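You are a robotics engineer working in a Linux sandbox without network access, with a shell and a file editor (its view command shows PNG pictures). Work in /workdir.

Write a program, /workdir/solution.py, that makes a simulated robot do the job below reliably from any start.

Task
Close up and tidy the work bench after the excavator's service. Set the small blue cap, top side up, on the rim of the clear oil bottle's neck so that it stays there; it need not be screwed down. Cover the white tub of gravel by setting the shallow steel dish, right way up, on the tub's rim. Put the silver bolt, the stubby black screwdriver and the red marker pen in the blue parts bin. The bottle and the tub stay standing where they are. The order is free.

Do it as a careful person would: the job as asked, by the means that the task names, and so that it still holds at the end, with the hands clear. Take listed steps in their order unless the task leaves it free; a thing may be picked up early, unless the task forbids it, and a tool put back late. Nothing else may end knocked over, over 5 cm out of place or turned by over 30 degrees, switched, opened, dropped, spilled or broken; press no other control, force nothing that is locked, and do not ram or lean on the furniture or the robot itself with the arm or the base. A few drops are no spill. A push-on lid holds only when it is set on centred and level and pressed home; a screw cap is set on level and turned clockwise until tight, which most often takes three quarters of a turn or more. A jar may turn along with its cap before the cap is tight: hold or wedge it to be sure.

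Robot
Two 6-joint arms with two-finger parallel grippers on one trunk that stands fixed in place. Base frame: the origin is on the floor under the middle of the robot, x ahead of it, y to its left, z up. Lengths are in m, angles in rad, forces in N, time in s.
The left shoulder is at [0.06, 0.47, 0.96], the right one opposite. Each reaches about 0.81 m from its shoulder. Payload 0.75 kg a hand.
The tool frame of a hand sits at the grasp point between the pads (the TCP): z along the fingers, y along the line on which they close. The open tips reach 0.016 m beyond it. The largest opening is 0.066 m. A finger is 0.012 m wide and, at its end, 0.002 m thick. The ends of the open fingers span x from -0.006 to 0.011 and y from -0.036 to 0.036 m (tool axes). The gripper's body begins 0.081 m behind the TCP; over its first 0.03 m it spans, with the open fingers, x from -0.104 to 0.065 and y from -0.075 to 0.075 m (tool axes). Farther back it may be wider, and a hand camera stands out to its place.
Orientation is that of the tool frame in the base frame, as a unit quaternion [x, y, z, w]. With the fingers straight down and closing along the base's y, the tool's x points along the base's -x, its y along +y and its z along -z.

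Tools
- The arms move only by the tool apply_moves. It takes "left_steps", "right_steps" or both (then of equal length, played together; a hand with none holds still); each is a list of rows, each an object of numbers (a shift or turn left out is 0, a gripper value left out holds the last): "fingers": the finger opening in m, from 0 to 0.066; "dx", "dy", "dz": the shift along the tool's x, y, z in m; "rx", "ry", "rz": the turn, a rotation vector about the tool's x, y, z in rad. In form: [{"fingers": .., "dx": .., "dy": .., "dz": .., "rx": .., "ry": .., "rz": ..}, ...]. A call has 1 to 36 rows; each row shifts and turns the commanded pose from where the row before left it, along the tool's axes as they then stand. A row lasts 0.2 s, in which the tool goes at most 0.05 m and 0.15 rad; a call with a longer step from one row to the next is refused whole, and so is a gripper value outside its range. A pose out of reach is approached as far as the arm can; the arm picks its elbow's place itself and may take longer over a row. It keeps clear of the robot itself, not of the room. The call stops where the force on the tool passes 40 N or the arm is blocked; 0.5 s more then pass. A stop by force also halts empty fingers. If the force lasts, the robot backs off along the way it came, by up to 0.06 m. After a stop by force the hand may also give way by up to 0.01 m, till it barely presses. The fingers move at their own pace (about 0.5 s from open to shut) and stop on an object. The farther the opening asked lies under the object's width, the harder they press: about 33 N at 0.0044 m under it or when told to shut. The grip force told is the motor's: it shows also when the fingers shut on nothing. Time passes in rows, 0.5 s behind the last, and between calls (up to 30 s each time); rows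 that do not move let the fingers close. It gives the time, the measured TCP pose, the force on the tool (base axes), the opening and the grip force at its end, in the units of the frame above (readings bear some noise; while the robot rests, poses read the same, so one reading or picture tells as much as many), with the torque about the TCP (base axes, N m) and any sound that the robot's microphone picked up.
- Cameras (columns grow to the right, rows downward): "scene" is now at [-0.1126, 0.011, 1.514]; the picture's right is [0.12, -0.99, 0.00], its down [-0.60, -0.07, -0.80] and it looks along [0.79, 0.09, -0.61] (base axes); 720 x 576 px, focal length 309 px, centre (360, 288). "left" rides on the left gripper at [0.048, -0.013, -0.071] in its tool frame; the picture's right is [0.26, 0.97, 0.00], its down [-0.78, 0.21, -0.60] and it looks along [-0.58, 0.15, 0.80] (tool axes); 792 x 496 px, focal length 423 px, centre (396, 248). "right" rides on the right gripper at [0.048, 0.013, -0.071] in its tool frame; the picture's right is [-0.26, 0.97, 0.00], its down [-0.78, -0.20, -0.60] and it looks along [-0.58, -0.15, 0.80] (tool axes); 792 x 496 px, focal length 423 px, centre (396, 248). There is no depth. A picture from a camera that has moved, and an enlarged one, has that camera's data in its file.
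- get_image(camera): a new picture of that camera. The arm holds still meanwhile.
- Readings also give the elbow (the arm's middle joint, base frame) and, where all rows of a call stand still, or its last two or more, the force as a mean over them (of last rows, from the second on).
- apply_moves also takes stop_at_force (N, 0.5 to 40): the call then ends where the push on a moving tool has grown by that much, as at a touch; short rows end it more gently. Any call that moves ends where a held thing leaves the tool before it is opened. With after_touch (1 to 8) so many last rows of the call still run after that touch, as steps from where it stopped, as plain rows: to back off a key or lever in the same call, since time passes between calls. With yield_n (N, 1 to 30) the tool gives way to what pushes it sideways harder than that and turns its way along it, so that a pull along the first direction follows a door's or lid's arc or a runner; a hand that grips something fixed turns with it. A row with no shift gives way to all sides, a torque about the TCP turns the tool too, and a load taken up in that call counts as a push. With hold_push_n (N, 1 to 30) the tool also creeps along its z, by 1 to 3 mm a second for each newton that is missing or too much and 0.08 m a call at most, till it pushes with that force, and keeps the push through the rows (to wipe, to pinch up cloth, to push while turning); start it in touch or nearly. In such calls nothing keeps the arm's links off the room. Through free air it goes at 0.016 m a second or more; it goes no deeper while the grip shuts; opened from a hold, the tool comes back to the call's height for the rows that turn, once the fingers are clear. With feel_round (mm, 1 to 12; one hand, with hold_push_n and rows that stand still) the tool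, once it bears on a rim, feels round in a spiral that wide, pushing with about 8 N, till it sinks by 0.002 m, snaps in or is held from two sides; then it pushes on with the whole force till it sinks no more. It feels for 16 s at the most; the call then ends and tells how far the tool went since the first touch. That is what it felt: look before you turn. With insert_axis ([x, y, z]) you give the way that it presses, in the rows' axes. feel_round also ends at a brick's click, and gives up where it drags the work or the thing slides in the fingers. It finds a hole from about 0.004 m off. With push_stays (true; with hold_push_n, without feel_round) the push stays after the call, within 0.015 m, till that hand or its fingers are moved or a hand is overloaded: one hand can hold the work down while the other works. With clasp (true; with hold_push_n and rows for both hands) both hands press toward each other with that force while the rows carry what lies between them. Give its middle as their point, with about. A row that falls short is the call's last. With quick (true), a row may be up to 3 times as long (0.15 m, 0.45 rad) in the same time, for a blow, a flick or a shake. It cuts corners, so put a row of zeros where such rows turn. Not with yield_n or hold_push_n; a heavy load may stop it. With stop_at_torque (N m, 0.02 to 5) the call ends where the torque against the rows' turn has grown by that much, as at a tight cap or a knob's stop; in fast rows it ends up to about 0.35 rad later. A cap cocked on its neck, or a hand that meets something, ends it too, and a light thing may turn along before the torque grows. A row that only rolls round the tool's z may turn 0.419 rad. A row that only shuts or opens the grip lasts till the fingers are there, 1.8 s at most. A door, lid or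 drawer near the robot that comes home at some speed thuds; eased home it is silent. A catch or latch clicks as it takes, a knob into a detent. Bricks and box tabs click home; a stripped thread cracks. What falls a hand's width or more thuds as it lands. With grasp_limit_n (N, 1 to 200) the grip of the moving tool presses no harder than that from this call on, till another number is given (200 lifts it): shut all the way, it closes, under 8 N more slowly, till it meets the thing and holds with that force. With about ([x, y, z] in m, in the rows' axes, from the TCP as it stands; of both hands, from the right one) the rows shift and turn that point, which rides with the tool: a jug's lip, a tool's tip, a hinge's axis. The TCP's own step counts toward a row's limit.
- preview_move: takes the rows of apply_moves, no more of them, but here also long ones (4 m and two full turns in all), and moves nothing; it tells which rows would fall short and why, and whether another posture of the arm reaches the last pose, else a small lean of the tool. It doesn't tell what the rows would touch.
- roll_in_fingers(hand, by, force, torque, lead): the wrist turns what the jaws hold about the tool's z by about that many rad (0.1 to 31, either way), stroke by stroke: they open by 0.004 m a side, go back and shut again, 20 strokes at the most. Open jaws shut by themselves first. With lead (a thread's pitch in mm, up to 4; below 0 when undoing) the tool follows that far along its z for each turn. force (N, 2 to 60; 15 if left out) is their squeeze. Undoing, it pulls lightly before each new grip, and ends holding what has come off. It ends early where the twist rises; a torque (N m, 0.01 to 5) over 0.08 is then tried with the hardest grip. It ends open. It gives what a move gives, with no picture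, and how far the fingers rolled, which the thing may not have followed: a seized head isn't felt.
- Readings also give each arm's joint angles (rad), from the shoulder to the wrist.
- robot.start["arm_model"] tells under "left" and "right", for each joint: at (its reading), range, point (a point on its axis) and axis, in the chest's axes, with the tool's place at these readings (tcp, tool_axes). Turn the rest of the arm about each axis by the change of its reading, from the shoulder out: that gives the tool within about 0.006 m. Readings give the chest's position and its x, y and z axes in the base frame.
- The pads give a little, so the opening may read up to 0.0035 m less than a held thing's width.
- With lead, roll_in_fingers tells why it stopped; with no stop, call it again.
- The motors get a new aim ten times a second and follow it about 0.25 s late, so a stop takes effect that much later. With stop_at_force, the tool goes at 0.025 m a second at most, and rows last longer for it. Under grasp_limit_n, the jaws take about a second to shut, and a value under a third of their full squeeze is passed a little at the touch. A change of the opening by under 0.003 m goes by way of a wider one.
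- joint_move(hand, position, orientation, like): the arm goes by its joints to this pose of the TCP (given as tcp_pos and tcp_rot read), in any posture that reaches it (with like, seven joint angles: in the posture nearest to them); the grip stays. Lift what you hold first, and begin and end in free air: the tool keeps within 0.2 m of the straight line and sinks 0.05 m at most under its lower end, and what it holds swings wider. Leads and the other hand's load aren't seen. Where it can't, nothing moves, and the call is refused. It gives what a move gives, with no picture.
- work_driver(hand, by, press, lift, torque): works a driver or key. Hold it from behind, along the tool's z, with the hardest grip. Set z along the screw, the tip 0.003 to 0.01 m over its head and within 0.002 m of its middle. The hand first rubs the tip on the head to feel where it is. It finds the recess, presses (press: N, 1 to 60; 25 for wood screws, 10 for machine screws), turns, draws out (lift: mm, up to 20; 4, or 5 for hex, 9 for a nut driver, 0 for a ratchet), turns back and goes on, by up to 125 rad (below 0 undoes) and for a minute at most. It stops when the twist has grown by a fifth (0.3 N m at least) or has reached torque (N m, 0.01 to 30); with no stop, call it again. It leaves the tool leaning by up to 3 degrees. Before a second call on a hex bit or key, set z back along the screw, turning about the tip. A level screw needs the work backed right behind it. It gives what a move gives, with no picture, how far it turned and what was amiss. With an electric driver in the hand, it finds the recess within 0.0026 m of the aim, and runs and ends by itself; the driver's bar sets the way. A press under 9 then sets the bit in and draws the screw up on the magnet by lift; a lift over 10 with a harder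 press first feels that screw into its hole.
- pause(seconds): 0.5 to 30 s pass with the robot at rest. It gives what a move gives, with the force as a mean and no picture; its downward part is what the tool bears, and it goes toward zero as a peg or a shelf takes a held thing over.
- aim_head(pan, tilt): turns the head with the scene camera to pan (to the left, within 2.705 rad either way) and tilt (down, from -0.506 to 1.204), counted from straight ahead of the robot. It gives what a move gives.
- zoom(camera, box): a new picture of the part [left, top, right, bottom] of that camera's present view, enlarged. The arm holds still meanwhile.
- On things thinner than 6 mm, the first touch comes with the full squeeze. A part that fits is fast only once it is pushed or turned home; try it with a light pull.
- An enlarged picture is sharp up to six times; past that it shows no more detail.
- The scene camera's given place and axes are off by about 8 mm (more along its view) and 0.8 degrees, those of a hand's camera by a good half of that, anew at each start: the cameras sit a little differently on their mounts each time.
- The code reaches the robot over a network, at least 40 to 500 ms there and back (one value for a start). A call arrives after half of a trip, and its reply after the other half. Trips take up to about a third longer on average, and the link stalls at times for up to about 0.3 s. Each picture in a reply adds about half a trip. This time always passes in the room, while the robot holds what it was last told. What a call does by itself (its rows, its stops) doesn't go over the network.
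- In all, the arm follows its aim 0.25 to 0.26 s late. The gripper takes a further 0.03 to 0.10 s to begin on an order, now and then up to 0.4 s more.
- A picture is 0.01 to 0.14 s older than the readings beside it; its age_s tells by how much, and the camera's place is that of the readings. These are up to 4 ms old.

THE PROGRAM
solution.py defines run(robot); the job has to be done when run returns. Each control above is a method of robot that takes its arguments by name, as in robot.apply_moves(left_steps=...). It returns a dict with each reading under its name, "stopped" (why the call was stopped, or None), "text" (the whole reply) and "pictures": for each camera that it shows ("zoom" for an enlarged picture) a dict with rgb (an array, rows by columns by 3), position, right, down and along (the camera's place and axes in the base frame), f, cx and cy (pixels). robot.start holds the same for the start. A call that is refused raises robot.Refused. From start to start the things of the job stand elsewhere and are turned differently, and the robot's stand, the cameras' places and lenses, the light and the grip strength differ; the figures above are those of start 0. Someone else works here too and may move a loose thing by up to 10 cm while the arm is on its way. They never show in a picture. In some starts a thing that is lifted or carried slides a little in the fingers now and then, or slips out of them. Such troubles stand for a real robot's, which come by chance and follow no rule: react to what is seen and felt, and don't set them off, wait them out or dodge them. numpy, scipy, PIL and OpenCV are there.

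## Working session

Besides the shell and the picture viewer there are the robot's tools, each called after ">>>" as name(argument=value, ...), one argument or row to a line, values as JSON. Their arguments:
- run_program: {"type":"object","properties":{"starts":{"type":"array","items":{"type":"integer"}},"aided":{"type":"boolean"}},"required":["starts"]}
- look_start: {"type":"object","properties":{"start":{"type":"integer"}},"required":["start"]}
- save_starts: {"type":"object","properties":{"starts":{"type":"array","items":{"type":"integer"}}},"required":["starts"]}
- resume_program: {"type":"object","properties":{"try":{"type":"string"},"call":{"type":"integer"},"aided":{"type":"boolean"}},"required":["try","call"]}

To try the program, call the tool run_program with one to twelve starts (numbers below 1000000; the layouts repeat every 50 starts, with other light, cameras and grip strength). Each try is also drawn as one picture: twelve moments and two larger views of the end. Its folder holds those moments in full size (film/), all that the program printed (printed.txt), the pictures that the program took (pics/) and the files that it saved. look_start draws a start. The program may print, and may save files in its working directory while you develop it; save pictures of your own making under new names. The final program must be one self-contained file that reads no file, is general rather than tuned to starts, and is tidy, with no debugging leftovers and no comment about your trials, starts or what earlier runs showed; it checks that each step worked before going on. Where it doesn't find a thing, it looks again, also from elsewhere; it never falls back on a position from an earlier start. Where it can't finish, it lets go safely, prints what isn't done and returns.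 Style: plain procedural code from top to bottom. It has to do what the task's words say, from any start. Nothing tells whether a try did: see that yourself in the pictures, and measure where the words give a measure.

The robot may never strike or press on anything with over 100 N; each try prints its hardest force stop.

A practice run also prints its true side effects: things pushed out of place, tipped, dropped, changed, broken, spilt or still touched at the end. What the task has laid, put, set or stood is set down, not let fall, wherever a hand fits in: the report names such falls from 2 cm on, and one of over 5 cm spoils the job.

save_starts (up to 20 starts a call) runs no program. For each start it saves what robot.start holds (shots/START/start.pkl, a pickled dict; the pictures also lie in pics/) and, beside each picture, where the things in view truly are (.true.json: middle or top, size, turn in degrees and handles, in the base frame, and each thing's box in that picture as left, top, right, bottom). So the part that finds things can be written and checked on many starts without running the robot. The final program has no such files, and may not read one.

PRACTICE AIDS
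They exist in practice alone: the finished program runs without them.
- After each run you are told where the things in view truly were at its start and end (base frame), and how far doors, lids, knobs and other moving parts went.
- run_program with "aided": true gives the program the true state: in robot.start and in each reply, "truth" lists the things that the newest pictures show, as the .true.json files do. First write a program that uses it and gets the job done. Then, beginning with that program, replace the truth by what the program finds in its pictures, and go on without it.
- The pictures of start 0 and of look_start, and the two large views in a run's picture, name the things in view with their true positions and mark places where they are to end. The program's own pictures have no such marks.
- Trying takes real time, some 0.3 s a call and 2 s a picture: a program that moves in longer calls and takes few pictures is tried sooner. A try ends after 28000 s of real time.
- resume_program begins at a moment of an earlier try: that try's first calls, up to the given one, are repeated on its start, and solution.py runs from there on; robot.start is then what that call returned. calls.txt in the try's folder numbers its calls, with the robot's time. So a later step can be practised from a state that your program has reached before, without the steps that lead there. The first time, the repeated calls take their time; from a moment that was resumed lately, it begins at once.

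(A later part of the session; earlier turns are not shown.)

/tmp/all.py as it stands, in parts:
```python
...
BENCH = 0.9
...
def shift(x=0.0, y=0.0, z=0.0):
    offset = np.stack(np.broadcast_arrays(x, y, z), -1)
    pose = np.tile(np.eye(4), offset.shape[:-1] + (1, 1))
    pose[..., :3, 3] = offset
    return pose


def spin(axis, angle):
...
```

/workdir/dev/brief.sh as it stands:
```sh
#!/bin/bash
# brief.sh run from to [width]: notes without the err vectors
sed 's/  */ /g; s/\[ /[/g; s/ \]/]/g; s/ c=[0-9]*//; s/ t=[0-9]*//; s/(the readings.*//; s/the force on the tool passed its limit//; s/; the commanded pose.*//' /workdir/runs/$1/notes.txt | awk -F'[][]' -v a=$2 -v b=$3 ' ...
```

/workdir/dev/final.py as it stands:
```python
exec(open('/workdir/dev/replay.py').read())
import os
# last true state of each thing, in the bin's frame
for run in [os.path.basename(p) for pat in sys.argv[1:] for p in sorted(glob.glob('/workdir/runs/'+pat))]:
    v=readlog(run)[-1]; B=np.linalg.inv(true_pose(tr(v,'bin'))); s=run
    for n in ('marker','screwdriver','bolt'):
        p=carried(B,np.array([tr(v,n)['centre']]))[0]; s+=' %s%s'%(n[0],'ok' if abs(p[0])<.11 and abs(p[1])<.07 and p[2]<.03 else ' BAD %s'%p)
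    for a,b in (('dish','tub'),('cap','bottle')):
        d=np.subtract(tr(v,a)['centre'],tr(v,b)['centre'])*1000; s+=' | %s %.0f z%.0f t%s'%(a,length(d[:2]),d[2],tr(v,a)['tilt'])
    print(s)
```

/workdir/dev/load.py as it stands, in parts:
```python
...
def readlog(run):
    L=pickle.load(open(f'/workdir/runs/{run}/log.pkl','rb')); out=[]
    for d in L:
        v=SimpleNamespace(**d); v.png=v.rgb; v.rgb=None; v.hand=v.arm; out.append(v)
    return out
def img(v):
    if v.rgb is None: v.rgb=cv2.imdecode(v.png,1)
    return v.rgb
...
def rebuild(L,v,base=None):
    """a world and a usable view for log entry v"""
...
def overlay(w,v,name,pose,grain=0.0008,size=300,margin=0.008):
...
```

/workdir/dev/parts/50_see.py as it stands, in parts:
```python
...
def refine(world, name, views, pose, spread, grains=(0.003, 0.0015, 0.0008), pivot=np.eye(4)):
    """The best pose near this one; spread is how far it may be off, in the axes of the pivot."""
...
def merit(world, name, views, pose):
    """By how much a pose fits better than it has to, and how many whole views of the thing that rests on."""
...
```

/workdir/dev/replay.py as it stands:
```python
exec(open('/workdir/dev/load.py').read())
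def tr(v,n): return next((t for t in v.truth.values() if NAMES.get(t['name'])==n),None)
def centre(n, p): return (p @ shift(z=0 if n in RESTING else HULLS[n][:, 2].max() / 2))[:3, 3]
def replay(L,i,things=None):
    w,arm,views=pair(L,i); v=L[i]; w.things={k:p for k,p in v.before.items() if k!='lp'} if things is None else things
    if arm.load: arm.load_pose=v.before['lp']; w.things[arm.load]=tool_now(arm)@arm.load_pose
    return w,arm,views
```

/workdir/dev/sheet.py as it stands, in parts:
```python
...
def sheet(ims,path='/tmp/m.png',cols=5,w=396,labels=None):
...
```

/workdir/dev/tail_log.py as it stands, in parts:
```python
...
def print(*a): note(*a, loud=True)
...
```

```bash
cd /workdir/dev; ./brief.sh 039_start179 105 160 220; ./brief.sh 039_start179 270 340 220; timeout 200 python final.py '039_*' | cut -c1-200
```

```text
[105] settle [0.7 -1. 1.9]
[107] look 45 tcp [402. 14. 946.] gap 20.0 | bolt 0.16/0.9 0.16/0.7 moved 0.2mm 0d err [-3.6 -2.3 -1.7] z 909 tilt 0 
[107] settle [1. -1.1 2.1]
[110] look 47 tcp [404. 12. 923.] gap 20.0 | bolt -0.03/1.0 0.12/0.6 moved 0.0mm 0d err [-3.6 -2.3 -1.7] z 909 tilt 0 
[115] settle [-0.4 0.5 -1.5]
[116] fingers 0.0 -> 8.5
[119] look 49 tcp [407. 15. 936.] gap 8.4 | bin 0.00/0.0 0.17/0.6 moved 0.0mm 0d err [-0.5 -1.4 0.5] z 962 tilt 0 | bolt 0.02/0.4 0.04/0.5 moved 0.7mm 2d err [-5.6 -2. -1.6] z 923 tilt 1 
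[120] TEXT stopped in row 13 (left hand): the held thing left the tool
[120] Setback: the left arm was stopped: stopped in row 13 (left hand): the held thing left the tool
[121] fingers 19.5 -> 19.0
[124] fingers 66.0 -> 65.8
[125] fingers 66.0 -> 65.8
[151] search bolt LOST
[271] settle [-0.9 1.5 3.7]
[273] look 101 tcp [412. -53. 958.] gap 26.1 | dish 0.16/0.4 0.14/0.7 moved 1.0mm 0d err [3.8 -6.9 -3.] z 924 tilt 5 
[274] settle [-1.6 1.1 1.8]
[277] look 103 tcp [419. -47. 942.] gap 26.1 | dish 0.06/0.4 0.14/0.6 moved 0.0mm 0d err [3.8 -6.9 -3.] z 924 tilt 5 
[279] settle [-0.3 -0.6 0.7]
[280] fingers 0.0 -> 2.7
[283] look 105 tcp [416. -45. 948.] gap 2.7 | tub 0.00/0.0 0.03/0.3 moved 0.0mm 0d err [-3.2 -4.8 -0.5] z 943 tilt 0 | dish 0.17/0.2 0.19/0.1 moved 5.3mm 4d err [-0.3 -2.9 -2.] z 935 tilt 5 
[286] look 107 tcp [489. -155. 1038.] gap 2.7 | tub 0.00/0.0 0.11/0.2 moved 0.0mm 0d err [-3.2 -4.8 -0.5] z 943 tilt 0 | dish 0.14/0.2 0.12/0.5 moved 2.0mm 1d err [-1. -3.9 -0.1] z 1025 tilt 5 
[287] settle [0.5 -1.6 0.]
[289] look 109 tcp [524. -230. 1027.] gap 2.7 | tub 0.17/0.2 0.25/0.5 moved 1.1mm 0d err [-2.1 -5.2 -0.5] z 943 tilt 0 | dish 0.18/0.2 0.04/0.3 moved 2.6mm 2d err [-1.3 -6.5 -0.4] z 1013 tilt 1 
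[290] settle [-0.4 0.5 1.2]
[291] fingers 26.0 -> 26.6
[295] look 111 tcp [513. -235. 1079.] gap 26.6 | dish 0.18/0.5 0.28/0.8 moved 3.7mm 0d err [-3.1 -4.2 0.4] z 996 tilt 0 
[295] PLAN bolt NONE
[295] PLAN bolt NONE
[295] DRAW for bolt None
[295] PLAN cap right bottle g0 cost 0.02 worst 0.11 lean 11.00
[296] fingers 50.0 -> 50.6
[299] look 113 tcp [537. -412. 1044.] gap 50.6 | cap 0.20/1.0 0.03/0.0 moved 2.8mm 0d err [-5.1 -5. 0.] z 908 tilt 0 
[301] settle [-0.3 1.6 0.8]
[303] look 115 tcp [540. -405. 947.] gap 50.6 | cap 0.30/1.0 0.00/0.0 moved 0.8mm 0d err [-5.2 -5.8 0.] z 908 tilt 0 
[303] settle [0.1 2.6 0.8]
[306] look 117 tcp [538. -407. 921.] gap 50.6 | cap 0.23/1.0 0.00/0.0 moved 0.0mm 0d err [-5.2 -5.8 0.] z 908 tilt 0 
[307] settle [0.6 -0.6 -0.5]
[308] fingers 0.0 -> 32.2
[311] look 119 tcp [539. -409. 942.] gap 32.2 | bottle 0.00/0.0 0.25/1.0 moved 1.1mm 0d err [-3.9 -5.5 0.] z 994 tilt 0 | cap 0.24/0.7 0.00/0.0 moved 0.7mm 0d err [-5.5 -4.9 -0.2] z 931 tilt 0 
[314] look 121 tcp [513. -398. 1136.] gap 32.2 | bottle 0.00/0.0 0.38/1.0 moved 0.1mm 0d err [-3.9 -5.5 0.] z 994 tilt 0 | cap 0.23/0.7 0.20/0.7 moved 1.2mm 1d err [-4.6 -5.1 0.9] z 1124 tilt 25 
[315] settle [1.5 -0.8 -1.8]
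[317] look 123 tcp [441. -365. 1121.] gap 32.2 | bottle 0.24/0.4 0.15/1.0 moved 1.8mm 0d err [-5.5 -4.7 -0.3] z 994 tilt 0 | cap 0.26/0.7 0.17/0.5 moved 4.2mm 0d err [-4.9 -4.2 1.8] z 1104 tilt 1 
[318] settle [0.6 -1.2 0.1]
[320] look 125 tcp [440. -365. 1113.] gap 32.2 | bottle 0.25/0.4 0.10/0.9 moved 0.2mm 0d err [-5.5 -4.7 -0.5] z 994 tilt 0 | cap 0.25/0.7 0.15/0.5 moved 0.0mm 0d err [-4.5 -4.3 1.6] z 1097 tilt 1 
[323] fingers 50.0 -> 49.6
[327] look 128 tcp [442. -364. 1165.] gap 49.6 | cap -0.05/0.8 0.39/1.0 0.34/1.0 moved 2.7mm 0d err [-5.4 -4.5 2.2] z 1086 tilt 0 
[327] PLAN bolt NONE
[327] PLAN bolt NONE
[327] DRAW for bolt None
[327] PLAN bolt NONE
[327] PLAN bolt NONE
[327] DRAW for bolt None
[328] fingers 66.0 -> 65.5
[330] fingers 66.0 -> 65.8
[336] stock set() {'marker': True, 'screwdriver': True, 'bolt': False, 'dish': True, 'cap': True}
[336] PLAN bolt NONE
[336] PLAN bolt NONE
[336] DRAW for bolt None
[336] PLAN bolt NONE
[336] PLAN bolt NONE
[336] DRAW for bolt None
[336] Not done: the bolt is not in the bin.
[336] end: real 1425 views 131
039_start152 mok sok bok | dish 5 z53 t0 | cap 0 z92 t0
039_start166 mok sok bok | dish 2 z53 t0 | cap 0 z92 t0
039_start171 mok sok bok | dish 1 z53 t0 | cap 0 z92 t0
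039_start173 mok sok bok | dish 2 z53 t0 | cap 0 z92 t0
039_start175 mok sok bok | dish 3 z53 t0 | cap 0 z92 t0
039_start177 mok sok bok | dish 1 z53 t0 | cap 0 z92 t0
039_start178 mok sok bok | dish 3 z53 t0 | cap 0 z92 t0
039_start179 mok sok b BAD [0.173 0.246 0.006] | dish 2 z53 t0 | cap 0 z92 t0
039_start180 mok sok bok | dish 2 z53 t0 | cap 0 z92 t0
039_start182 mok sok bok | dish 2 z53 t0 | cap 0 z92 t0
039_start183 mok sok bok | dish 1 z53 t0 | cap 0 z92 t0
039_start238 mok sok bok | dish 4 z53 t0 | cap 0 z92 t0
```

```bash
cd /workdir/dev; ./brief.sh 039_start179 151 270 230; cat ov.py
```

```text
[151] search bolt LOST
[177] search bolt LOST
[177] search bolt 0.14/1.0 err [399.9 -726.8 -20.7] z 928 tilt 94
[177] stock set() {'marker': True, 'screwdriver': True, 'bolt': False, 'dish': False, 'cap': False}
[177] PLAN bolt NONE
[177] PLAN bolt NONE
[177] DRAW for bolt None
[177] PLAN dish left bench g0 cost 2.56 worst 0.42 lean 36.00
[178] fingers 26.0 -> 25.8
[181] look 68 tcp [537. 58. 1042.] gap 25.8 | dish 0.01/0.3 0.31/0.7 moved 0.0mm 0d err [-1.7 -2.5 0.] z 921 tilt 0 {'bolt'}
[184] settle [0.5 -0.2 -0.5]
[186] look 70 tcp [538. 57. 964.] gap 25.8 | dish 0.15/0.4 0.08/0.4 moved 0.0mm 0d err [-1.7 -2.5 0.] z 921 tilt 0 {'bolt'}
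[186] settle [0.3 -0.1 -0.3]
[189] look 72 tcp [544. 57. 942.] gap 25.8 | dish 0.06/0.4 0.07/0.4 moved 0.0mm 0d err [-1.7 -2.5 0.] z 921 tilt 0 {'bolt'}
[190] settle [-0.9 0.6 -1.6]
[191] fingers 0.0 -> 2.4
[194] look 74 tcp [547. 56. 950.] gap 2.4 | dish 0.14/0.2 0.03/0.4 moved 2.3mm 1d err [-3.4 -3.5 1.3] z 932 tilt 1 {'bolt'}
[197] look 76 tcp [484. 31. 966.] gap 2.4 | dish 0.12/0.2 0.04/0.4 moved 1.0mm 1d err [-2.9 -3.6 0.8] z 950 tilt 2 {'bolt'}
[201] settle [-3. 3.3 -3.9]
[203] look 78 tcp [398. 13. 956.] gap 2.4 | dish 0.10/0.2 0.10/0.4 moved 1.0mm 1d err [-4. -3.6 -0.4] z 939 tilt 2 {'bolt'}
[205] settle [-10.1 5.3 -8.2]
[206] fingers 26.0 -> 25.4
[210] look 80 tcp [382. 25. 938.] gap 25.6 | dish 0.03/0.2 -0.08/0.5 moved 2.0mm 0d err [4.2 -15.7 -3.] z 924 tilt 5 {'bolt'}
[212] fingers 66.0 -> 65.5
[213] fingers 66.0 -> 65.8
[239] search bolt LOST
[265] search bolt LOST
[265] search bolt 0.12/1.0 err [453.9 -748. 1.3] z 906 tilt 120
[265] stock set() {'marker': True, 'screwdriver': True, 'bolt': False, 'dish': False, 'cap': False}
[265] PLAN bolt NONE
[265] PLAN bolt NONE
[265] DRAW for bolt None
[265] PLAN dish right tub g0 cost 0.00 worst 0.00 lean 20.00
[266] fingers 26.0 -> 26.1
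[269] look 99 tcp [417. -52. 1045.] gap 26.1 | dish 0.12/0.6 0.06/1.0 moved 2.1mm 0d err [3.1 -6.3 -3.] z 924 tilt 5 
exec(open('/workdir/dev/replay.py').read())
# usage: ov.py run name i1,i2,...  -> overlays of belief in scene & hand views
L=readlog(sys.argv[1]); name=sys.argv[2]; ims=[]; lab=[]
size=int(sys.argv[4]) if len(sys.argv)>4 else 300
for i in eval(sys.argv[3]):
    w,arm,views=pair(L,i)
    for v in views:
        o=overlay(w,v,name,w.things[name],size=size,margin=0.02)
        ims.append(np.zeros((size,size,3),'u1') if o is None else o[0]); lab.append(f'{i} '+('' if o is None else '%.2f %.2f %.2f'%o[1:]))
sheet(ims,cols=min(len(ims),int(1900/size)//2*2),w=size,labels=lab)
```

```bash
cd /workdir/dev; cat > /tmp/st.py <<'EOF'
exec(open('/workdir/dev/replay.py').read())
L=readlog('039_start179')
V=[v for v in L if v.tag=='stock' and v.n<152]
V=[v for v in V if not v.hand][-1:]+[v for v in V if v.hand]
w=rebuild(L,V[0]); t=tr(V[-1],'bolt'); print(t,len(V))
for v in V[1:]:
    post={h:(a['joints'],a['gap']) for h,a in v.arms.items()}; img(v); v.arm=w.arms[v.hand]; v.postures=post; v.bench=None
pose=shift(t['centre'][0]-0.002,t['centre'][1]-0.003,BENCH+0.029)@spin(Y,-np.pi/2)
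pose=refine(w,'bolt',V,pose,[0,0.003,0.003,0,0,0]); print(pose[:3,3],merit(w,'bolt',V,pose))
ims=[];lab=[]
for v in V:
    o=overlay(w,v,'bolt',pose,size=220,margin=0.02)
    if o is not None and o[2]>0.1: ims.append(o[0]); lab.append('%.2f %.2f %.2f'%o[1:])
sheet(ims,cols=6,w=220,labels=lab)
EOF
python /tmp/st.py
```

```text
{'name': 'bolt', 'centre': [0.441, 0.025, 0.928], 'size': [0.058, 0.02, 0.017], 'yaw': -99.0, 'tilt': 94, 'foot_top_z': [0.899, 0.958]} 7
[0.437 0.024 0.929] (np.float64(-0.8956189347690352), np.float64(5.0))
```

View /tmp/m.png

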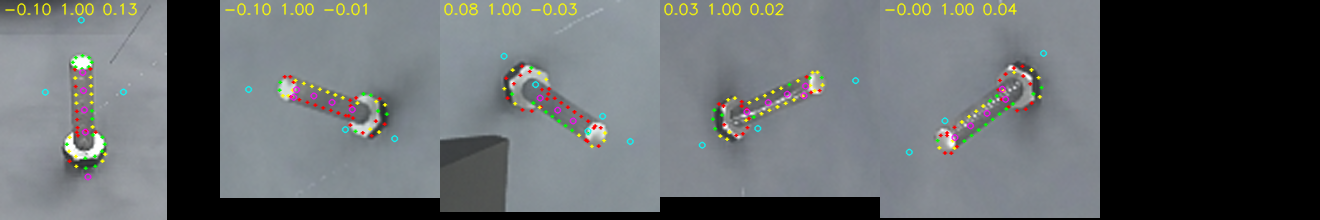

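```bash
cd /workdir/dev; wc -l parts/*.py; cat parts/80_job.py
```

```text
   24 parts/00_head.py
   79 parts/10_geometry.py
  159 parts/20_arm.py
  188 parts/30_calib.py
  132 parts/40_shapes.py
  291 parts/50_see.py
  134 parts/55_track.py
  231 parts/60_plan.py
  109 parts/70_move.py
  234 parts/80_job.py
 1581 total
# ---------------------------------------------------------------- the job

# For each kind of site: how high over its end pose a thing is checked and let go, and how exactly.
HEIGHTS = {"bin": (0.004, 0.0, 0.003), "bench": (0.012, 0.0, 0.002), "tub": (0.018, 0.001, 0.002),
           "bottle": (CAP_HOLLOW + 0.012, CAP_HOLLOW, 0.0007)}


def approach(world, arm, name, aim, ignore):
    """Go to the tool pose that aim gives, stopping on the way to look at a thing and to aim anew."""
    halt = BIN_HEIGHT if name == "bin" else 0.08
    for _ in range(10):
        goal = aim()
        if apart(tool_now(arm), goal) < 0.009:
            return
        path = route(world, arm, goal, ignore)
        left = length(true_tool(arm, path)[:, :3, 3] - goal[:3, 3])
        if left.max() > halt + 0.04:
            follow(world, arm, path[:np.flatnonzero(left > halt)[-1] + 1], 0.16)
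        else:
            follow(world, arm, path, 0.07)
            settle(world, arm, goal, 0.004)
        look(world, arm, name)
    raise Setback(f"the {arm.hand} hand does not get to the {name}")


def holds(plan):
    return max(plan.grip.width - 0.007, 0.002) < plan.arm.gap < plan.grip.width + 0.006


def check_grip(plan):
    if not holds(plan):
        raise Setback(f"the {plan.name} is not in the fingers")


def take_hold(world, plan):
    arm, name = plan.arm, plan.name
    under = bases_under(world, name)

    def aim():
        tool = world.things[name] @ plan.tool
        if visit_strains(world, arm, name, plan.grip, tool[None], ignore=under).max() > plan.limit:
            raise Setback(f"the {name} has to be gripped in another way")
        return tool

    set_fingers(world, arm, open_gap(plan.grip))
    approach(world, arm, name, lambda: backed_off(aim()), [name, *under])
    settle(world, arm, backed_off(aim()), 0.003)
    move_straight(world, arm, backed_off(aim(), 0.003))
    look(world, arm, name)
    if apart(tool_now(arm), aim()) > 0.012:
        raise Setback(f"the {name} is not between the fingers")
    settle(world, arm, aim(), 0.0012 if name in ("bolt", "cap") else 0.002)
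    set_fingers(world, arm, 0.0)


def pick_up(world, plan):
    arm, name = plan.arm, plan.name
    take_hold(world, plan)
    check_grip(plan)
    arm.load, arm.load_pose = name, np.linalg.inv(tool_now(arm)) @ world.things[name] @ plan.tool @ plan.held
    move_straight(world, arm, shift(z=0.025) @ tool_now(arm))
    check_grip(plan)


def let_go(world, plan):
    """Open the fingers and take the hand away."""
    arm, name = plan.arm, plan.name
    if arm.load:
        world.things[name] = tool_now(arm) @ arm.load_pose
        bases, flat = bases_under(world, name), laid_down(world, name, world.things[name][None])
        if bases:
            world.things[name] = seat_of(world, bases[0])
        elif room_to_lie(world, name, flat) > -0.002:
            world.things[name] = flat[0]
        if not holds(plan):
            world.lost.add(name)
    set_fingers(world, arm, open_gap(plan.grip))
    arm.load = None
    if lowest_point(arm, tool_now(arm)) < BENCH + 0.21:
        move_straight(world, arm, backed_off(tool_now(arm)))


def line_up(world, arm, tool):
    """Bring the tool exactly over a pose, or a little under it. A picture's data tell its place most finely."""
    for moves in range(12):
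        move_straight(world, arm, tool)
        hand_view(world, arm)
        miss = (tool_now(arm) - tool)[:3, 3]
        if length(miss[:2]) < 0.0006 + 0.0001 * moves and -0.005 < miss[Z] < 0.002:
            return
    raise Setback(f"the {arm.hand} hand does not come to rest over its aim")


def set_down(world, plan):
    arm, name = plan.arm, plan.name
    hover, release, within = HEIGHTS[plan.site]

    def aim(height):
        check_grip(plan)
        return shift(z=height) @ adapt_ending(world, plan) @ np.linalg.inv(arm.load_pose)

    watched = name if plan.site == "bench" else plan.site
    look(world, arm, watched)
    approach(world, arm, watched, lambda: aim(hover), [plan.site] * (plan.site in SEAT_HEIGHT))
    if plan.site == "bottle":
        settle(world, arm, aim(release + 0.003), 0.0015)
        look(world, arm, watched)
        line_up(world, arm, aim(release))
    else:
        settle(world, arm, aim(release), within)
    check_grip(plan)
    let_go(world, plan)
    rise(world, arm, 0.025, [name])
    look(world, arm, name)
    if plan.site != "bench" and not is_done(world, name):
        raise Setback(f"the {name} did not stay where it was put")


def draw_bin(world, plan):
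    """Pull the bin along the bench by its rim."""
    arm = plan.arm
    take_hold(world, plan)
    world.bin_drawn = True
    move_straight(world, arm, plan.draw @ tool_now(arm), 0.03)
    settle_on(world, "bin", plan.draw @ world.things["bin"])
    let_go(world, plan)
    rise(world, arm, 0.04, ["bin"])
    look(world, arm, "bin")


def lower_and_let_go(world, plan):
    """The last resort: set the load down on whatever is under it."""
    arm = plan.arm
    lowest = carried(tool_now(arm) @ arm.load_pose, HULLS[plan.name])[:, Z].min()
    drop = min(lowest, lowest_point(arm, tool_now(arm))) - support(world, tool_now(arm)[None, :3, 3])[0]
    attempt(move_straight, world, arm, shift(z=-drop) @ tool_now(arm), 0.03)
    let_go(world, plan)


def attempt(step, *arguments):
    """Take a step; say whether it went through."""
    try:
        step(*arguments)
    except Setback as setback:
        print(f"Setback: {setback}.")
        return False
    return True


def carry_out(world, plan):
    """Move one thing. Whatever happens, the hand ends empty."""
    arm = plan.arm
    for other in world.arms.values():
        if other is not arm:
            park(world, other)
    done = attempt(draw_bin if plan.name == "bin" else pick_up, world, plan)
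    for site in (plan.site, plan.site, "bench", "bench"):
        if arm.load and holds(plan) and site not in world.lost:
            if site != plan.site:
                world.failures.append((plan.name, arm.hand))
            plan.site = site
            if not done:
                attempt(rise, world, arm, 0.02)
            done = attempt(set_down, world, plan)
    if arm.load and holds(plan):
        lower_and_let_go(world, plan)
    elif not done:
        let_go(world, plan)


def take_stock(world):
    """With the arms out of the way, check on every thing and search for those that are not to be seen."""
    for arm in world.arms.values():
        park(world, arm)
        set_fingers(world, arm, FULL_GAP)
    views = [bench_view(world)]
    for name in LOOKS:
        if name not in world.lost:
            track(world, name, views, False)
    doubted = [name for name in LOOKS if name in world.lost or merit(world, name, views, world.things[name])[0] < -0.15]
    for postures in (SURVEY[1::2], SURVEY[::2]):
        if doubted:
            views = tour(world, postures) + views[1:]
        for name in doubted:
            if name in world.things:
                track(world, name, views, True)
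            if name in world.lost or merit(world, name, views, world.things[name])[0] < 0:
                search(world, name, views, 0.15 if name in world.lost else 0.4)
        doubted = [name for name in doubted if name in world.lost]
    for name, view in product(doubted, views):
        if name in world.lost:
            search(world, name, [view], 0.12)


def next_plan(world, tries):
    for limit, (name, base) in product((1.03, 1.3), GOALS.items()):
        if tries[name] < 8 and not is_done(world, name) and not {name, base} & world.lost:
            plan = plan_move(world, name, limit)
            if not plan and base == "bin" and not world.bin_drawn and tries[base] < 3:
                plan = plan_draw(world, name, limit)
            if plan:
                tries[plan.name] += 1
                return plan
    return None


def tidy_bench(world):
    views = survey(world)
    for name in LOOKS:
        search(world, name, views)
    if not world.things:
        raise Setback("none of the things is to be seen")
    world.free_area = ConvexHull(np.vstack([carried(pose, HULLS[name])[:, :2] for name, pose in world.things.items()]))
    tries, sought, checked = dict.fromkeys(LOOKS, 0), set(), False
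    while True:
        plan = None if world.lost - sought else next_plan(world, tries)
        if plan:
            attempt(carry_out, world, plan)
            checked = False
        elif checked:
            return
        else:
            attempt(take_stock, world)
            sought, checked = set(world.lost), True


def run(robot):
    world = SimpleNamespace(robot=robot, arms={hand: new_arm(hand, robot.start) for hand in HANDS},
                            scene_given=None, scene_error=np.zeros(6), things={}, lost=set(LOOKS), second_legs={},
                            failures=[], bin_drawn=False, random=np.random.default_rng(0))
    attempt(tidy_bench, world)
    for name, base in GOALS.items():
        if not is_done(world, name):
            print(f"Not done: the {name} is not {'in' if base == 'bin' else 'on'} the {base}.")
```

```bash
cd /workdir/dev; cat parts/00_head.py parts/40_shapes.py parts/55_track.py
```

```text
"""Close up and tidy the work bench: cap on the bottle, dish on the tub, small things in the bin.

Poses are 4 x 4 matrices in the base frame; most helpers also take whole arrays of them.
"""
from itertools import product
from types import SimpleNamespace

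import cv2
import numpy as np
from scipy import ndimage
from scipy.optimize import least_squares
from scipy.spatial import ConvexHull
from scipy.spatial.transform import Rotation

X, Y, Z = 0, 1, 2
HANDS = ("left", "right")
BENCH = 0.9
BENCH_SPAN = ((0.15, 0.85), (-0.75, 0.75))


class Setback(Exception):
    """A step did not go as planned; the text says how."""


# ---------------------------------------------------------------- shapes and clearances
# A thing's frame has z up. It lies in the middle of the underside, or for the three long things
# in the middle of the axis, with x along it.

CAP_RADIUS, CAP_HEIGHT, CAP_HOLLOW = 0.017, 0.016, 0.01
DISH_RADIUS, DISH_HEIGHT, DISH_FOOT, DISH_FLARE = 0.0747, 0.042, 0.01, 0.35
TUB_RADIUS, TUB_HEIGHT = 0.05825, 0.085
BOTTLE_HEIGHT = 0.188
BIN_HALF, BIN_HEIGHT, BIN_FRONT, BIN_FLOOR = np.array([0.117, 0.075]), 0.125, 0.064, 0.005
# Upright prisms: middle along x, half length, half width, corner radius, top.
PRISMS = {"cap": [(0, CAP_RADIUS, CAP_RADIUS, CAP_RADIUS, CAP_HEIGHT)],
          "dish": [(0, DISH_RADIUS, DISH_RADIUS, DISH_RADIUS, DISH_HEIGHT)],
          "tub": [(0, TUB_RADIUS, TUB_RADIUS, TUB_RADIUS, TUB_HEIGHT)],
          "bottle": [(0, 0.034, 0.034, 0.034, 0.16), (0, 0.017, 0.017, 0.017, BOTTLE_HEIGHT)],
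          "bin": [(0, *BIN_HALF, 0.003, BIN_HEIGHT)],
          "marker": [(0, 0.0675, 0.009, 0.003, 0.009)],
          "screwdriver": [(0.02, 0.0275, 0.004, 0.003, 0.003), (-0.0215, 0.0265, 0.018, 0.008, 0.017)],
          "bolt": [(0, 0.029, 0.007, 0.003, 0.008)]}
GOALS = {"marker": "bin", "screwdriver": "bin", "bolt": "bin", "dish": "tub", "cap": "bottle"}
SEAT_HEIGHT = {"tub": TUB_HEIGHT - DISH_FOOT, "bottle": BOTTLE_HEIGHT - CAP_HOLLOW}
# How far a cover may lie aside of its seat, above it and tilted.
SEAT_TOLERANCE = {"cap": (0.005, 0.006, 0.14), "dish": (0.009, 0.006, 0.09)}
ROUND = ("cap", "dish", "tub", "bottle")
# How the long things lie on a level surface.
RESTING = {"marker": shift(z=0.009),
           "screwdriver": shift(z=0.013) @ spin(Y, 0.11),
           "bolt": shift(z=0.0073) @ spin(Y, 0.065)}


def ring(radius, height, count=24):
    return spin(Z, np.linspace(0, 2 * np.pi, count, endpoint=False))[:, :3, X] * radius + [0, 0, height]


def rod(*sections):
    """Points round an axis along x, from pairs of place and radius."""
    places, radii = np.transpose(sections)
    between = np.union1d(places, np.arange(places[0], places[-1] - 0.007, 0.014))
    return np.vstack([ring(np.interp(place, places, radii), place, 8)[:, ::-1] for place in between])


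def block(low, high, step=0.02):
    axes = [np.linspace(a, b, int(np.ceil((b - a) / step - 0.4)) + 1) for a, b in zip(low, high)]
    return lattice(*axes).reshape(-1, 3)


HULLS = {"cap": np.vstack([ring(CAP_RADIUS, 0, 8), ring(CAP_RADIUS, CAP_HEIGHT, 8)]),
         "dish": np.vstack([ring(0.045, 0, 12), ring(0.065, DISH_FOOT), ring(DISH_RADIUS, DISH_HEIGHT)]),
         "tub": np.vstack([ring(0.05, 0), ring(TUB_RADIUS, TUB_HEIGHT)]),
         "bottle": np.vstack([ring(0.033, 0), ring(0.033, 0.13), ring(0.014, BOTTLE_HEIGHT)]),
         "bin": block((*-BIN_HALF, 0), (*BIN_HALF, BIN_HEIGHT), 0.1),
         "marker": rod((-0.0675, 0.0085), (0.0675, 0.009)),
         "screwdriver": rod((-0.0475, 0.012), (-0.04, 0.017), (-0.02, 0.017), (0.004, 0.014), (0.0475, 0.003)),
         "bolt": rod((-0.029, 0.009), (-0.022, 0.009), (0.029, 0.005))}
BIN_WALLS = [block((x, y, 0), (x + 0.077, y, BIN_HEIGHT), 0.1)
             for x in (-0.116, -0.039, 0.039) for y in (-0.073, 0.073)]
BIN_WALLS += [block((x, -0.073, 0), (x, 0.073, top), 0.1) for x, top in ((-0.115, BIN_HEIGHT), (0.112, BIN_FRONT))]
PAD_MIDDLE, TIP = 0.0025, 0.016
FINGER = np.array([(x, y, z) for z in (TIP, 0.003, -0.012, -0.027, -0.042, -0.058)
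                   for x in (np.interp(z, (-0.05, TIP), (-0.029, -0.004)), np.interp(z, (-0.05, TIP), (0.033, 0.009)))
                   for y in (0, np.interp(z, (-0.04, TIP), (0.027, 0.003)))])
FINGER_ROOT = np.array([(-0.015, 0.05, -0.05), (0.012, 0.05, -0.052)])
HAND_PARTS = [block((-0.03, -0.075, -0.1), (0.03, 0.075, -0.073)),
              block((0.043, -0.03, -0.095), (0.065, 0.03, -0.068)),
              block((-0.104, -0.024, -0.141), (-0.052, 0.024, -0.1)),
              block((-0.028, -0.028, -0.22), (0.028, 0.028, -0.125), 0.045)]
LINK = np.vstack([ring(0.04, height, 4) for height in np.linspace(0.06 - FOREARM, 0, 6)])


def hand_points(gap):
    finger = FINGER + [0, gap / 2, 0]
    return np.vstack([finger, finger * [1, -1, 1], *HAND_PARTS])


def resting(name):
    return RESTING.get(name, np.eye(4))


def over_bin(world, poses):
    if "bin" not in world.things:
        return np.zeros(poses.shape[:-2], bool)
    local = carried(np.linalg.inv(world.things["bin"]), poses[..., None, :3, 3])[..., 0, :2]
    return np.all(np.abs(local) < BIN_HALF, -1)


def edge_distance(beside, above):
    return np.sqrt(np.maximum(beside, 0) ** 2 + np.maximum(above, 0) ** 2) + np.minimum(np.maximum(beside, above), 0)


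def clearance(world, points, ignore, over):
    """The least distance of each row of points from the things; below zero inside one of them.

    The bin counts as solid, except for the rows that are over it: for those, all round it is wall."""
    points = np.moveaxis(points, -1, 0).astype(np.float32)
    low, high = points.min(1).T, points.max(1).T
    least = np.full(points.shape[1], 0.05)
    for name, pose in world.things.items():
        hull = carried(pose, HULLS[name])
        near = np.all((low < hull.max(0) + 0.05) & (high > hull.min(0) - 0.05), 1)
        if name in ignore or not near.any():
            continue
        back = np.linalg.inv(pose).astype(np.float32)
        x, y, z = np.tensordot(back[:3, :3], points[..., near], 1) + back[:3, 3, None, None]
        for middle, half_length, half_width, radius, top in np.float32(PRISMS[name]):
            beside = edge_distance(np.abs(x - middle) - half_length + radius, np.abs(y) - half_width + radius) - radius
            if name == "bin":
                inward = np.minimum(half_length - 0.005 + x, half_width - 0.005 - np.abs(y))
                beside = np.where(over[:, None], inward - 0.02 * np.maximum(top - z, 0), beside)
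                front = edge_distance(half_length - 0.012 - x, z - BIN_FRONT - 0.003)
                least = np.minimum(least, np.where(over, front.min(1), least))
            least = np.minimum(least, edge_distance(beside, z - top).min(1))
    return least


def strains(world, arm, tools, gap, load=None, load_poses=None, ignore=(), room=0.02):
    """How hard each tool pose is in several respects: 0 is at ease, 1 is the limit."""
    joints = joints_for(arm, tools)
    reach = length(wrist_offset(arm.hand, shift(*-arm.error[6:9]) @ tools))
    points = np.concatenate([carried(tools, hand_points(gap)), carried(arm_frames(arm.hand, joints)[1], LINK)], 1)
    ignore, over = (load, *ignore), over_bin(world, tools)
    terms = [np.interp(reach, (0.54, 0.584, 0.593, 0.598, 1.6), (0, 1, 1.03, 1.3, 40)),
             1 - np.minimum(joints - JOINT_LOW, JOINT_HIGH - joints).min(-1) / 0.15,
             1 - (clearance(world, points, ignore, over) - 0.003) / room,
             1 - (points[:, 2 * len(FINGER):, Z].min(-1) - BENCH - 0.025) / 0.03]
    if load:
        terms.append(1 - clearance(world, carried(tools @ load_poses, HULLS[load]), ignore, over) / (0.6 * room))
    return np.maximum(np.stack(terms, -1), 0)


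def cost_of(terms):
    return np.sum(np.minimum(terms, 1) ** 2 + 40 * np.maximum(terms - 1, 0), -1)


# ---------------------------------------------------------------- keeping track of the things
# world.things holds the last known poses; world.lost names the things that are no longer there.

# How far a held thing may have shifted and turned, as shares of the usual, and by how much better that has to fit.
SLIDES = {"dish": [(0.3, 0.3, 0.005), (1.0, 1.0, 0.02), (2.0, 2.0, 0.05)],
          "cap": [(0.3, 0.15, 0.02), (1.3, 0.15, 0.05), (1.3, 1.3, 0.2)]}


def in_bin(world, name):
    pose = world.things[name]
    held = any(arm.load == name for arm in world.arms.values())
    return name != "bin" and not held and pose[2, 3] < BENCH + BIN_HEIGHT and over_bin(world, pose)


def seat_of(world, base):
    return shift(*world.things[base][:3, 3]) @ shift(z=SEAT_HEIGHT[base])


def bases_under(world, name):
    return [base for base in SEAT_HEIGHT if base in world.things
            and length(world.things[name][:3, 3] - seat_of(world, base)[:3, 3]) < 0.04]


def is_done(world, name):
    base = GOALS[name]
    if name in world.lost or base not in world.things:
        return False
    if base == "bin":
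        return in_bin(world, name)
    pose = world.things[name]
    aside, above, tilt = SEAT_TOLERANCE[name]
    offset = pose[:3, 3] - seat_of(world, base)[:3, 3]
    return length(offset[:2]) < aside and abs(offset[Z]) < above and pose[2, Z] > np.cos(tilt)


def settle_on(world, name, pose):
    """Take a thing's new pose; what is in the bin goes with it."""
    if name == "bin" and name in world.things:
        for other in [other for other in GOALS if other in world.things and in_bin(world, other)]:
            world.things[other] = pose @ np.linalg.inv(world.things[name]) @ world.things[other]
    world.things[name] = pose
    world.lost.discard(name)


def best_guess(world, name, views, poses):
    """The best of these rough poses after refining them, and its merit."""
    marks = np.array([merit(world, name, views, pose) for pose in poses]).reshape(-1, 2)
    ratings = marks[:, 0] / np.maximum(marks[:, 1], 0.5)
    poses = [slide(world, name, views, pose, LOOKS[name].grain)
             for pose, rating in zip(poses, ratings) if rating > ratings.max() - 0.2]
    return max(((pose, merit(world, name, views, pose)[0]) for pose in poses),
               key=lambda pair: pair[1], default=(np.eye(4), -np.inf))


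def search(world, name, views, least=0.15):
    """Look for a thing all over the bench, in one view after the other, and check it against all."""
    seats = [seat_of(world, base) for base in SEAT_HEIGHT if base == GOALS.get(name) and base in world.things]
    for view in views:
        pose, mark = best_guess(world, name, views, [*guesses(world, name, view, (0.5, 0.0), 1.0), *seats])
        if mark > least:
            settle_on(world, name, pose)
            return


def best_of(world, name, views, options):
    """Of pairs of a pose and a handicap, the pose that fits best after its handicap."""
    return max(options, key=lambda option: merit(world, name, views, option[0])[0] - option[1])[0]


def track(world, name, views, closely):
    """Check that a thing is still in its place, or else follow it to a place near by."""
    pose = world.things[name]
    mark, share = merit(world, name, views, pose)
    if not closely and (share < 0.45 or mark > 0.1 * share or in_bin(world, name)):
        return
    if share > 0.2:
        options = [(pose, 0), (slide(world, name, views, pose, 0.001), 0.015),
                   (slide(world, name, views, pose, 0.7 * LOOKS[name].grain), 0.08)]
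        if name in GOALS and bases_under(world, name):
            spread = [0.003, 0.003, 0.004, 0.1, 0.1, 0]
            options += [(refine(world, name, views, shift(z=lift) @ pose, spread), 0.08) for lift in (0, 0.007)]
        pose = best_of(world, name, views, options)
        mark, share = merit(world, name, views, pose)
    stowed = name in GOALS and GOALS[name] == "bin" and is_done(world, name)
    nearby = [guess for view in views for guess in guesses(world, name, view, pose[:2, 3], 0.125)]
    other, other_mark = best_guess(world, name, views, nearby)
    if other_mark > max(mark + 0.15, 0.25 if stowed and not over_bin(world, other) else 0.08):
        settle_on(world, name, other)
    elif mark > (0.08 if name in world.lost else -0.15 * share):
        settle_on(world, name, pose)
    elif mark < -0.1 - 0.8 * PASS_MARK[name] * share and not stowed:
        world.lost.add(name)


def track_load(world, arm, views):
    """Measure how the held thing lies in the fingers; it may have shifted or swung."""
    name, tool = arm.load, tool_now(arm)
    pivot = np.linalg.inv(arm.load_pose) @ shift(x=PAD_MIDDLE, z=0.008)
    pose = tool @ arm.load_pose
    spread = np.r_[0.003, 0.001, 0.002, (0.05, 0.08, 0.05) if name == "dish" else (0.015, 0.08, 0.02)]
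    options = [(refine(world, name, views, pose, spread * np.repeat([shifted, turned], 3), pivot=pivot), handicap)
               for shifted, turned, handicap in SLIDES.get(name, [(0.3, 0.3, 0.02), (1.3, 1.3, 0.09)])]
    if name in ("marker", "bolt") and merit(world, name, views, pose)[0] < -0.05:
        slides, swings = lattice(np.linspace(-0.012, 0.012, 7), np.linspace(-2.5, 2.5, 61)).reshape(-1, 2).T
        swung = pose @ pivot @ spin(Y, swings) @ np.linalg.inv(pivot) @ shift(x=slides)
        best = swung[score(name, windows(world, views, name, pose, 0.12, 0.003), swung).argmax()]
        pivot = np.linalg.inv(best) @ tool @ shift(x=PAD_MIDDLE, z=0.008)
        options.append((refine(world, name, views, best, spread, pivot=pivot), 0.25))
    world.things[name] = best_of(world, name, views, [(pose, 0)] + options)
    arm.load_pose = np.linalg.inv(tool) @ world.things[name]


def look(world, arm, name):
    """Picture a thing from the hand and from the head, and bring all that is in sight up to date."""
    hand = hand_view(world, arm)
    register(world, hand, 8)
    if arm.load:
        world.things[arm.load] = tool_now(arm) @ arm.load_pose
    points = np.vstack([widened(carried(world.things[name], HULLS[name]), 0.11),
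                        widened(tool_now(arm)[None, :3, 3], 0.06)])
    views = [scene_close_up(world, points), hand]
    if arm.load:
        track_load(world, arm, views)
    for other in LOOKS:
        if other in world.things and other != arm.load and (other == name or other not in world.lost):
            track(world, other, views, other == name)
    if name in world.lost:
        raise Setback(f"the {name} is not where it was expected")
    if name == "bottle" and bases_under(world, "cap") and merit(world, name, [hand], world.things[name])[1] > 0.33:
        # With cap and neck in one picture, the errors of the camera's place drop out.
        world.things[name] = refine(world, name, [hand], world.things[name], [0.001] * 3 + [0] * 3,
                                    (0.0008, 0.0005, 0.0003))
```

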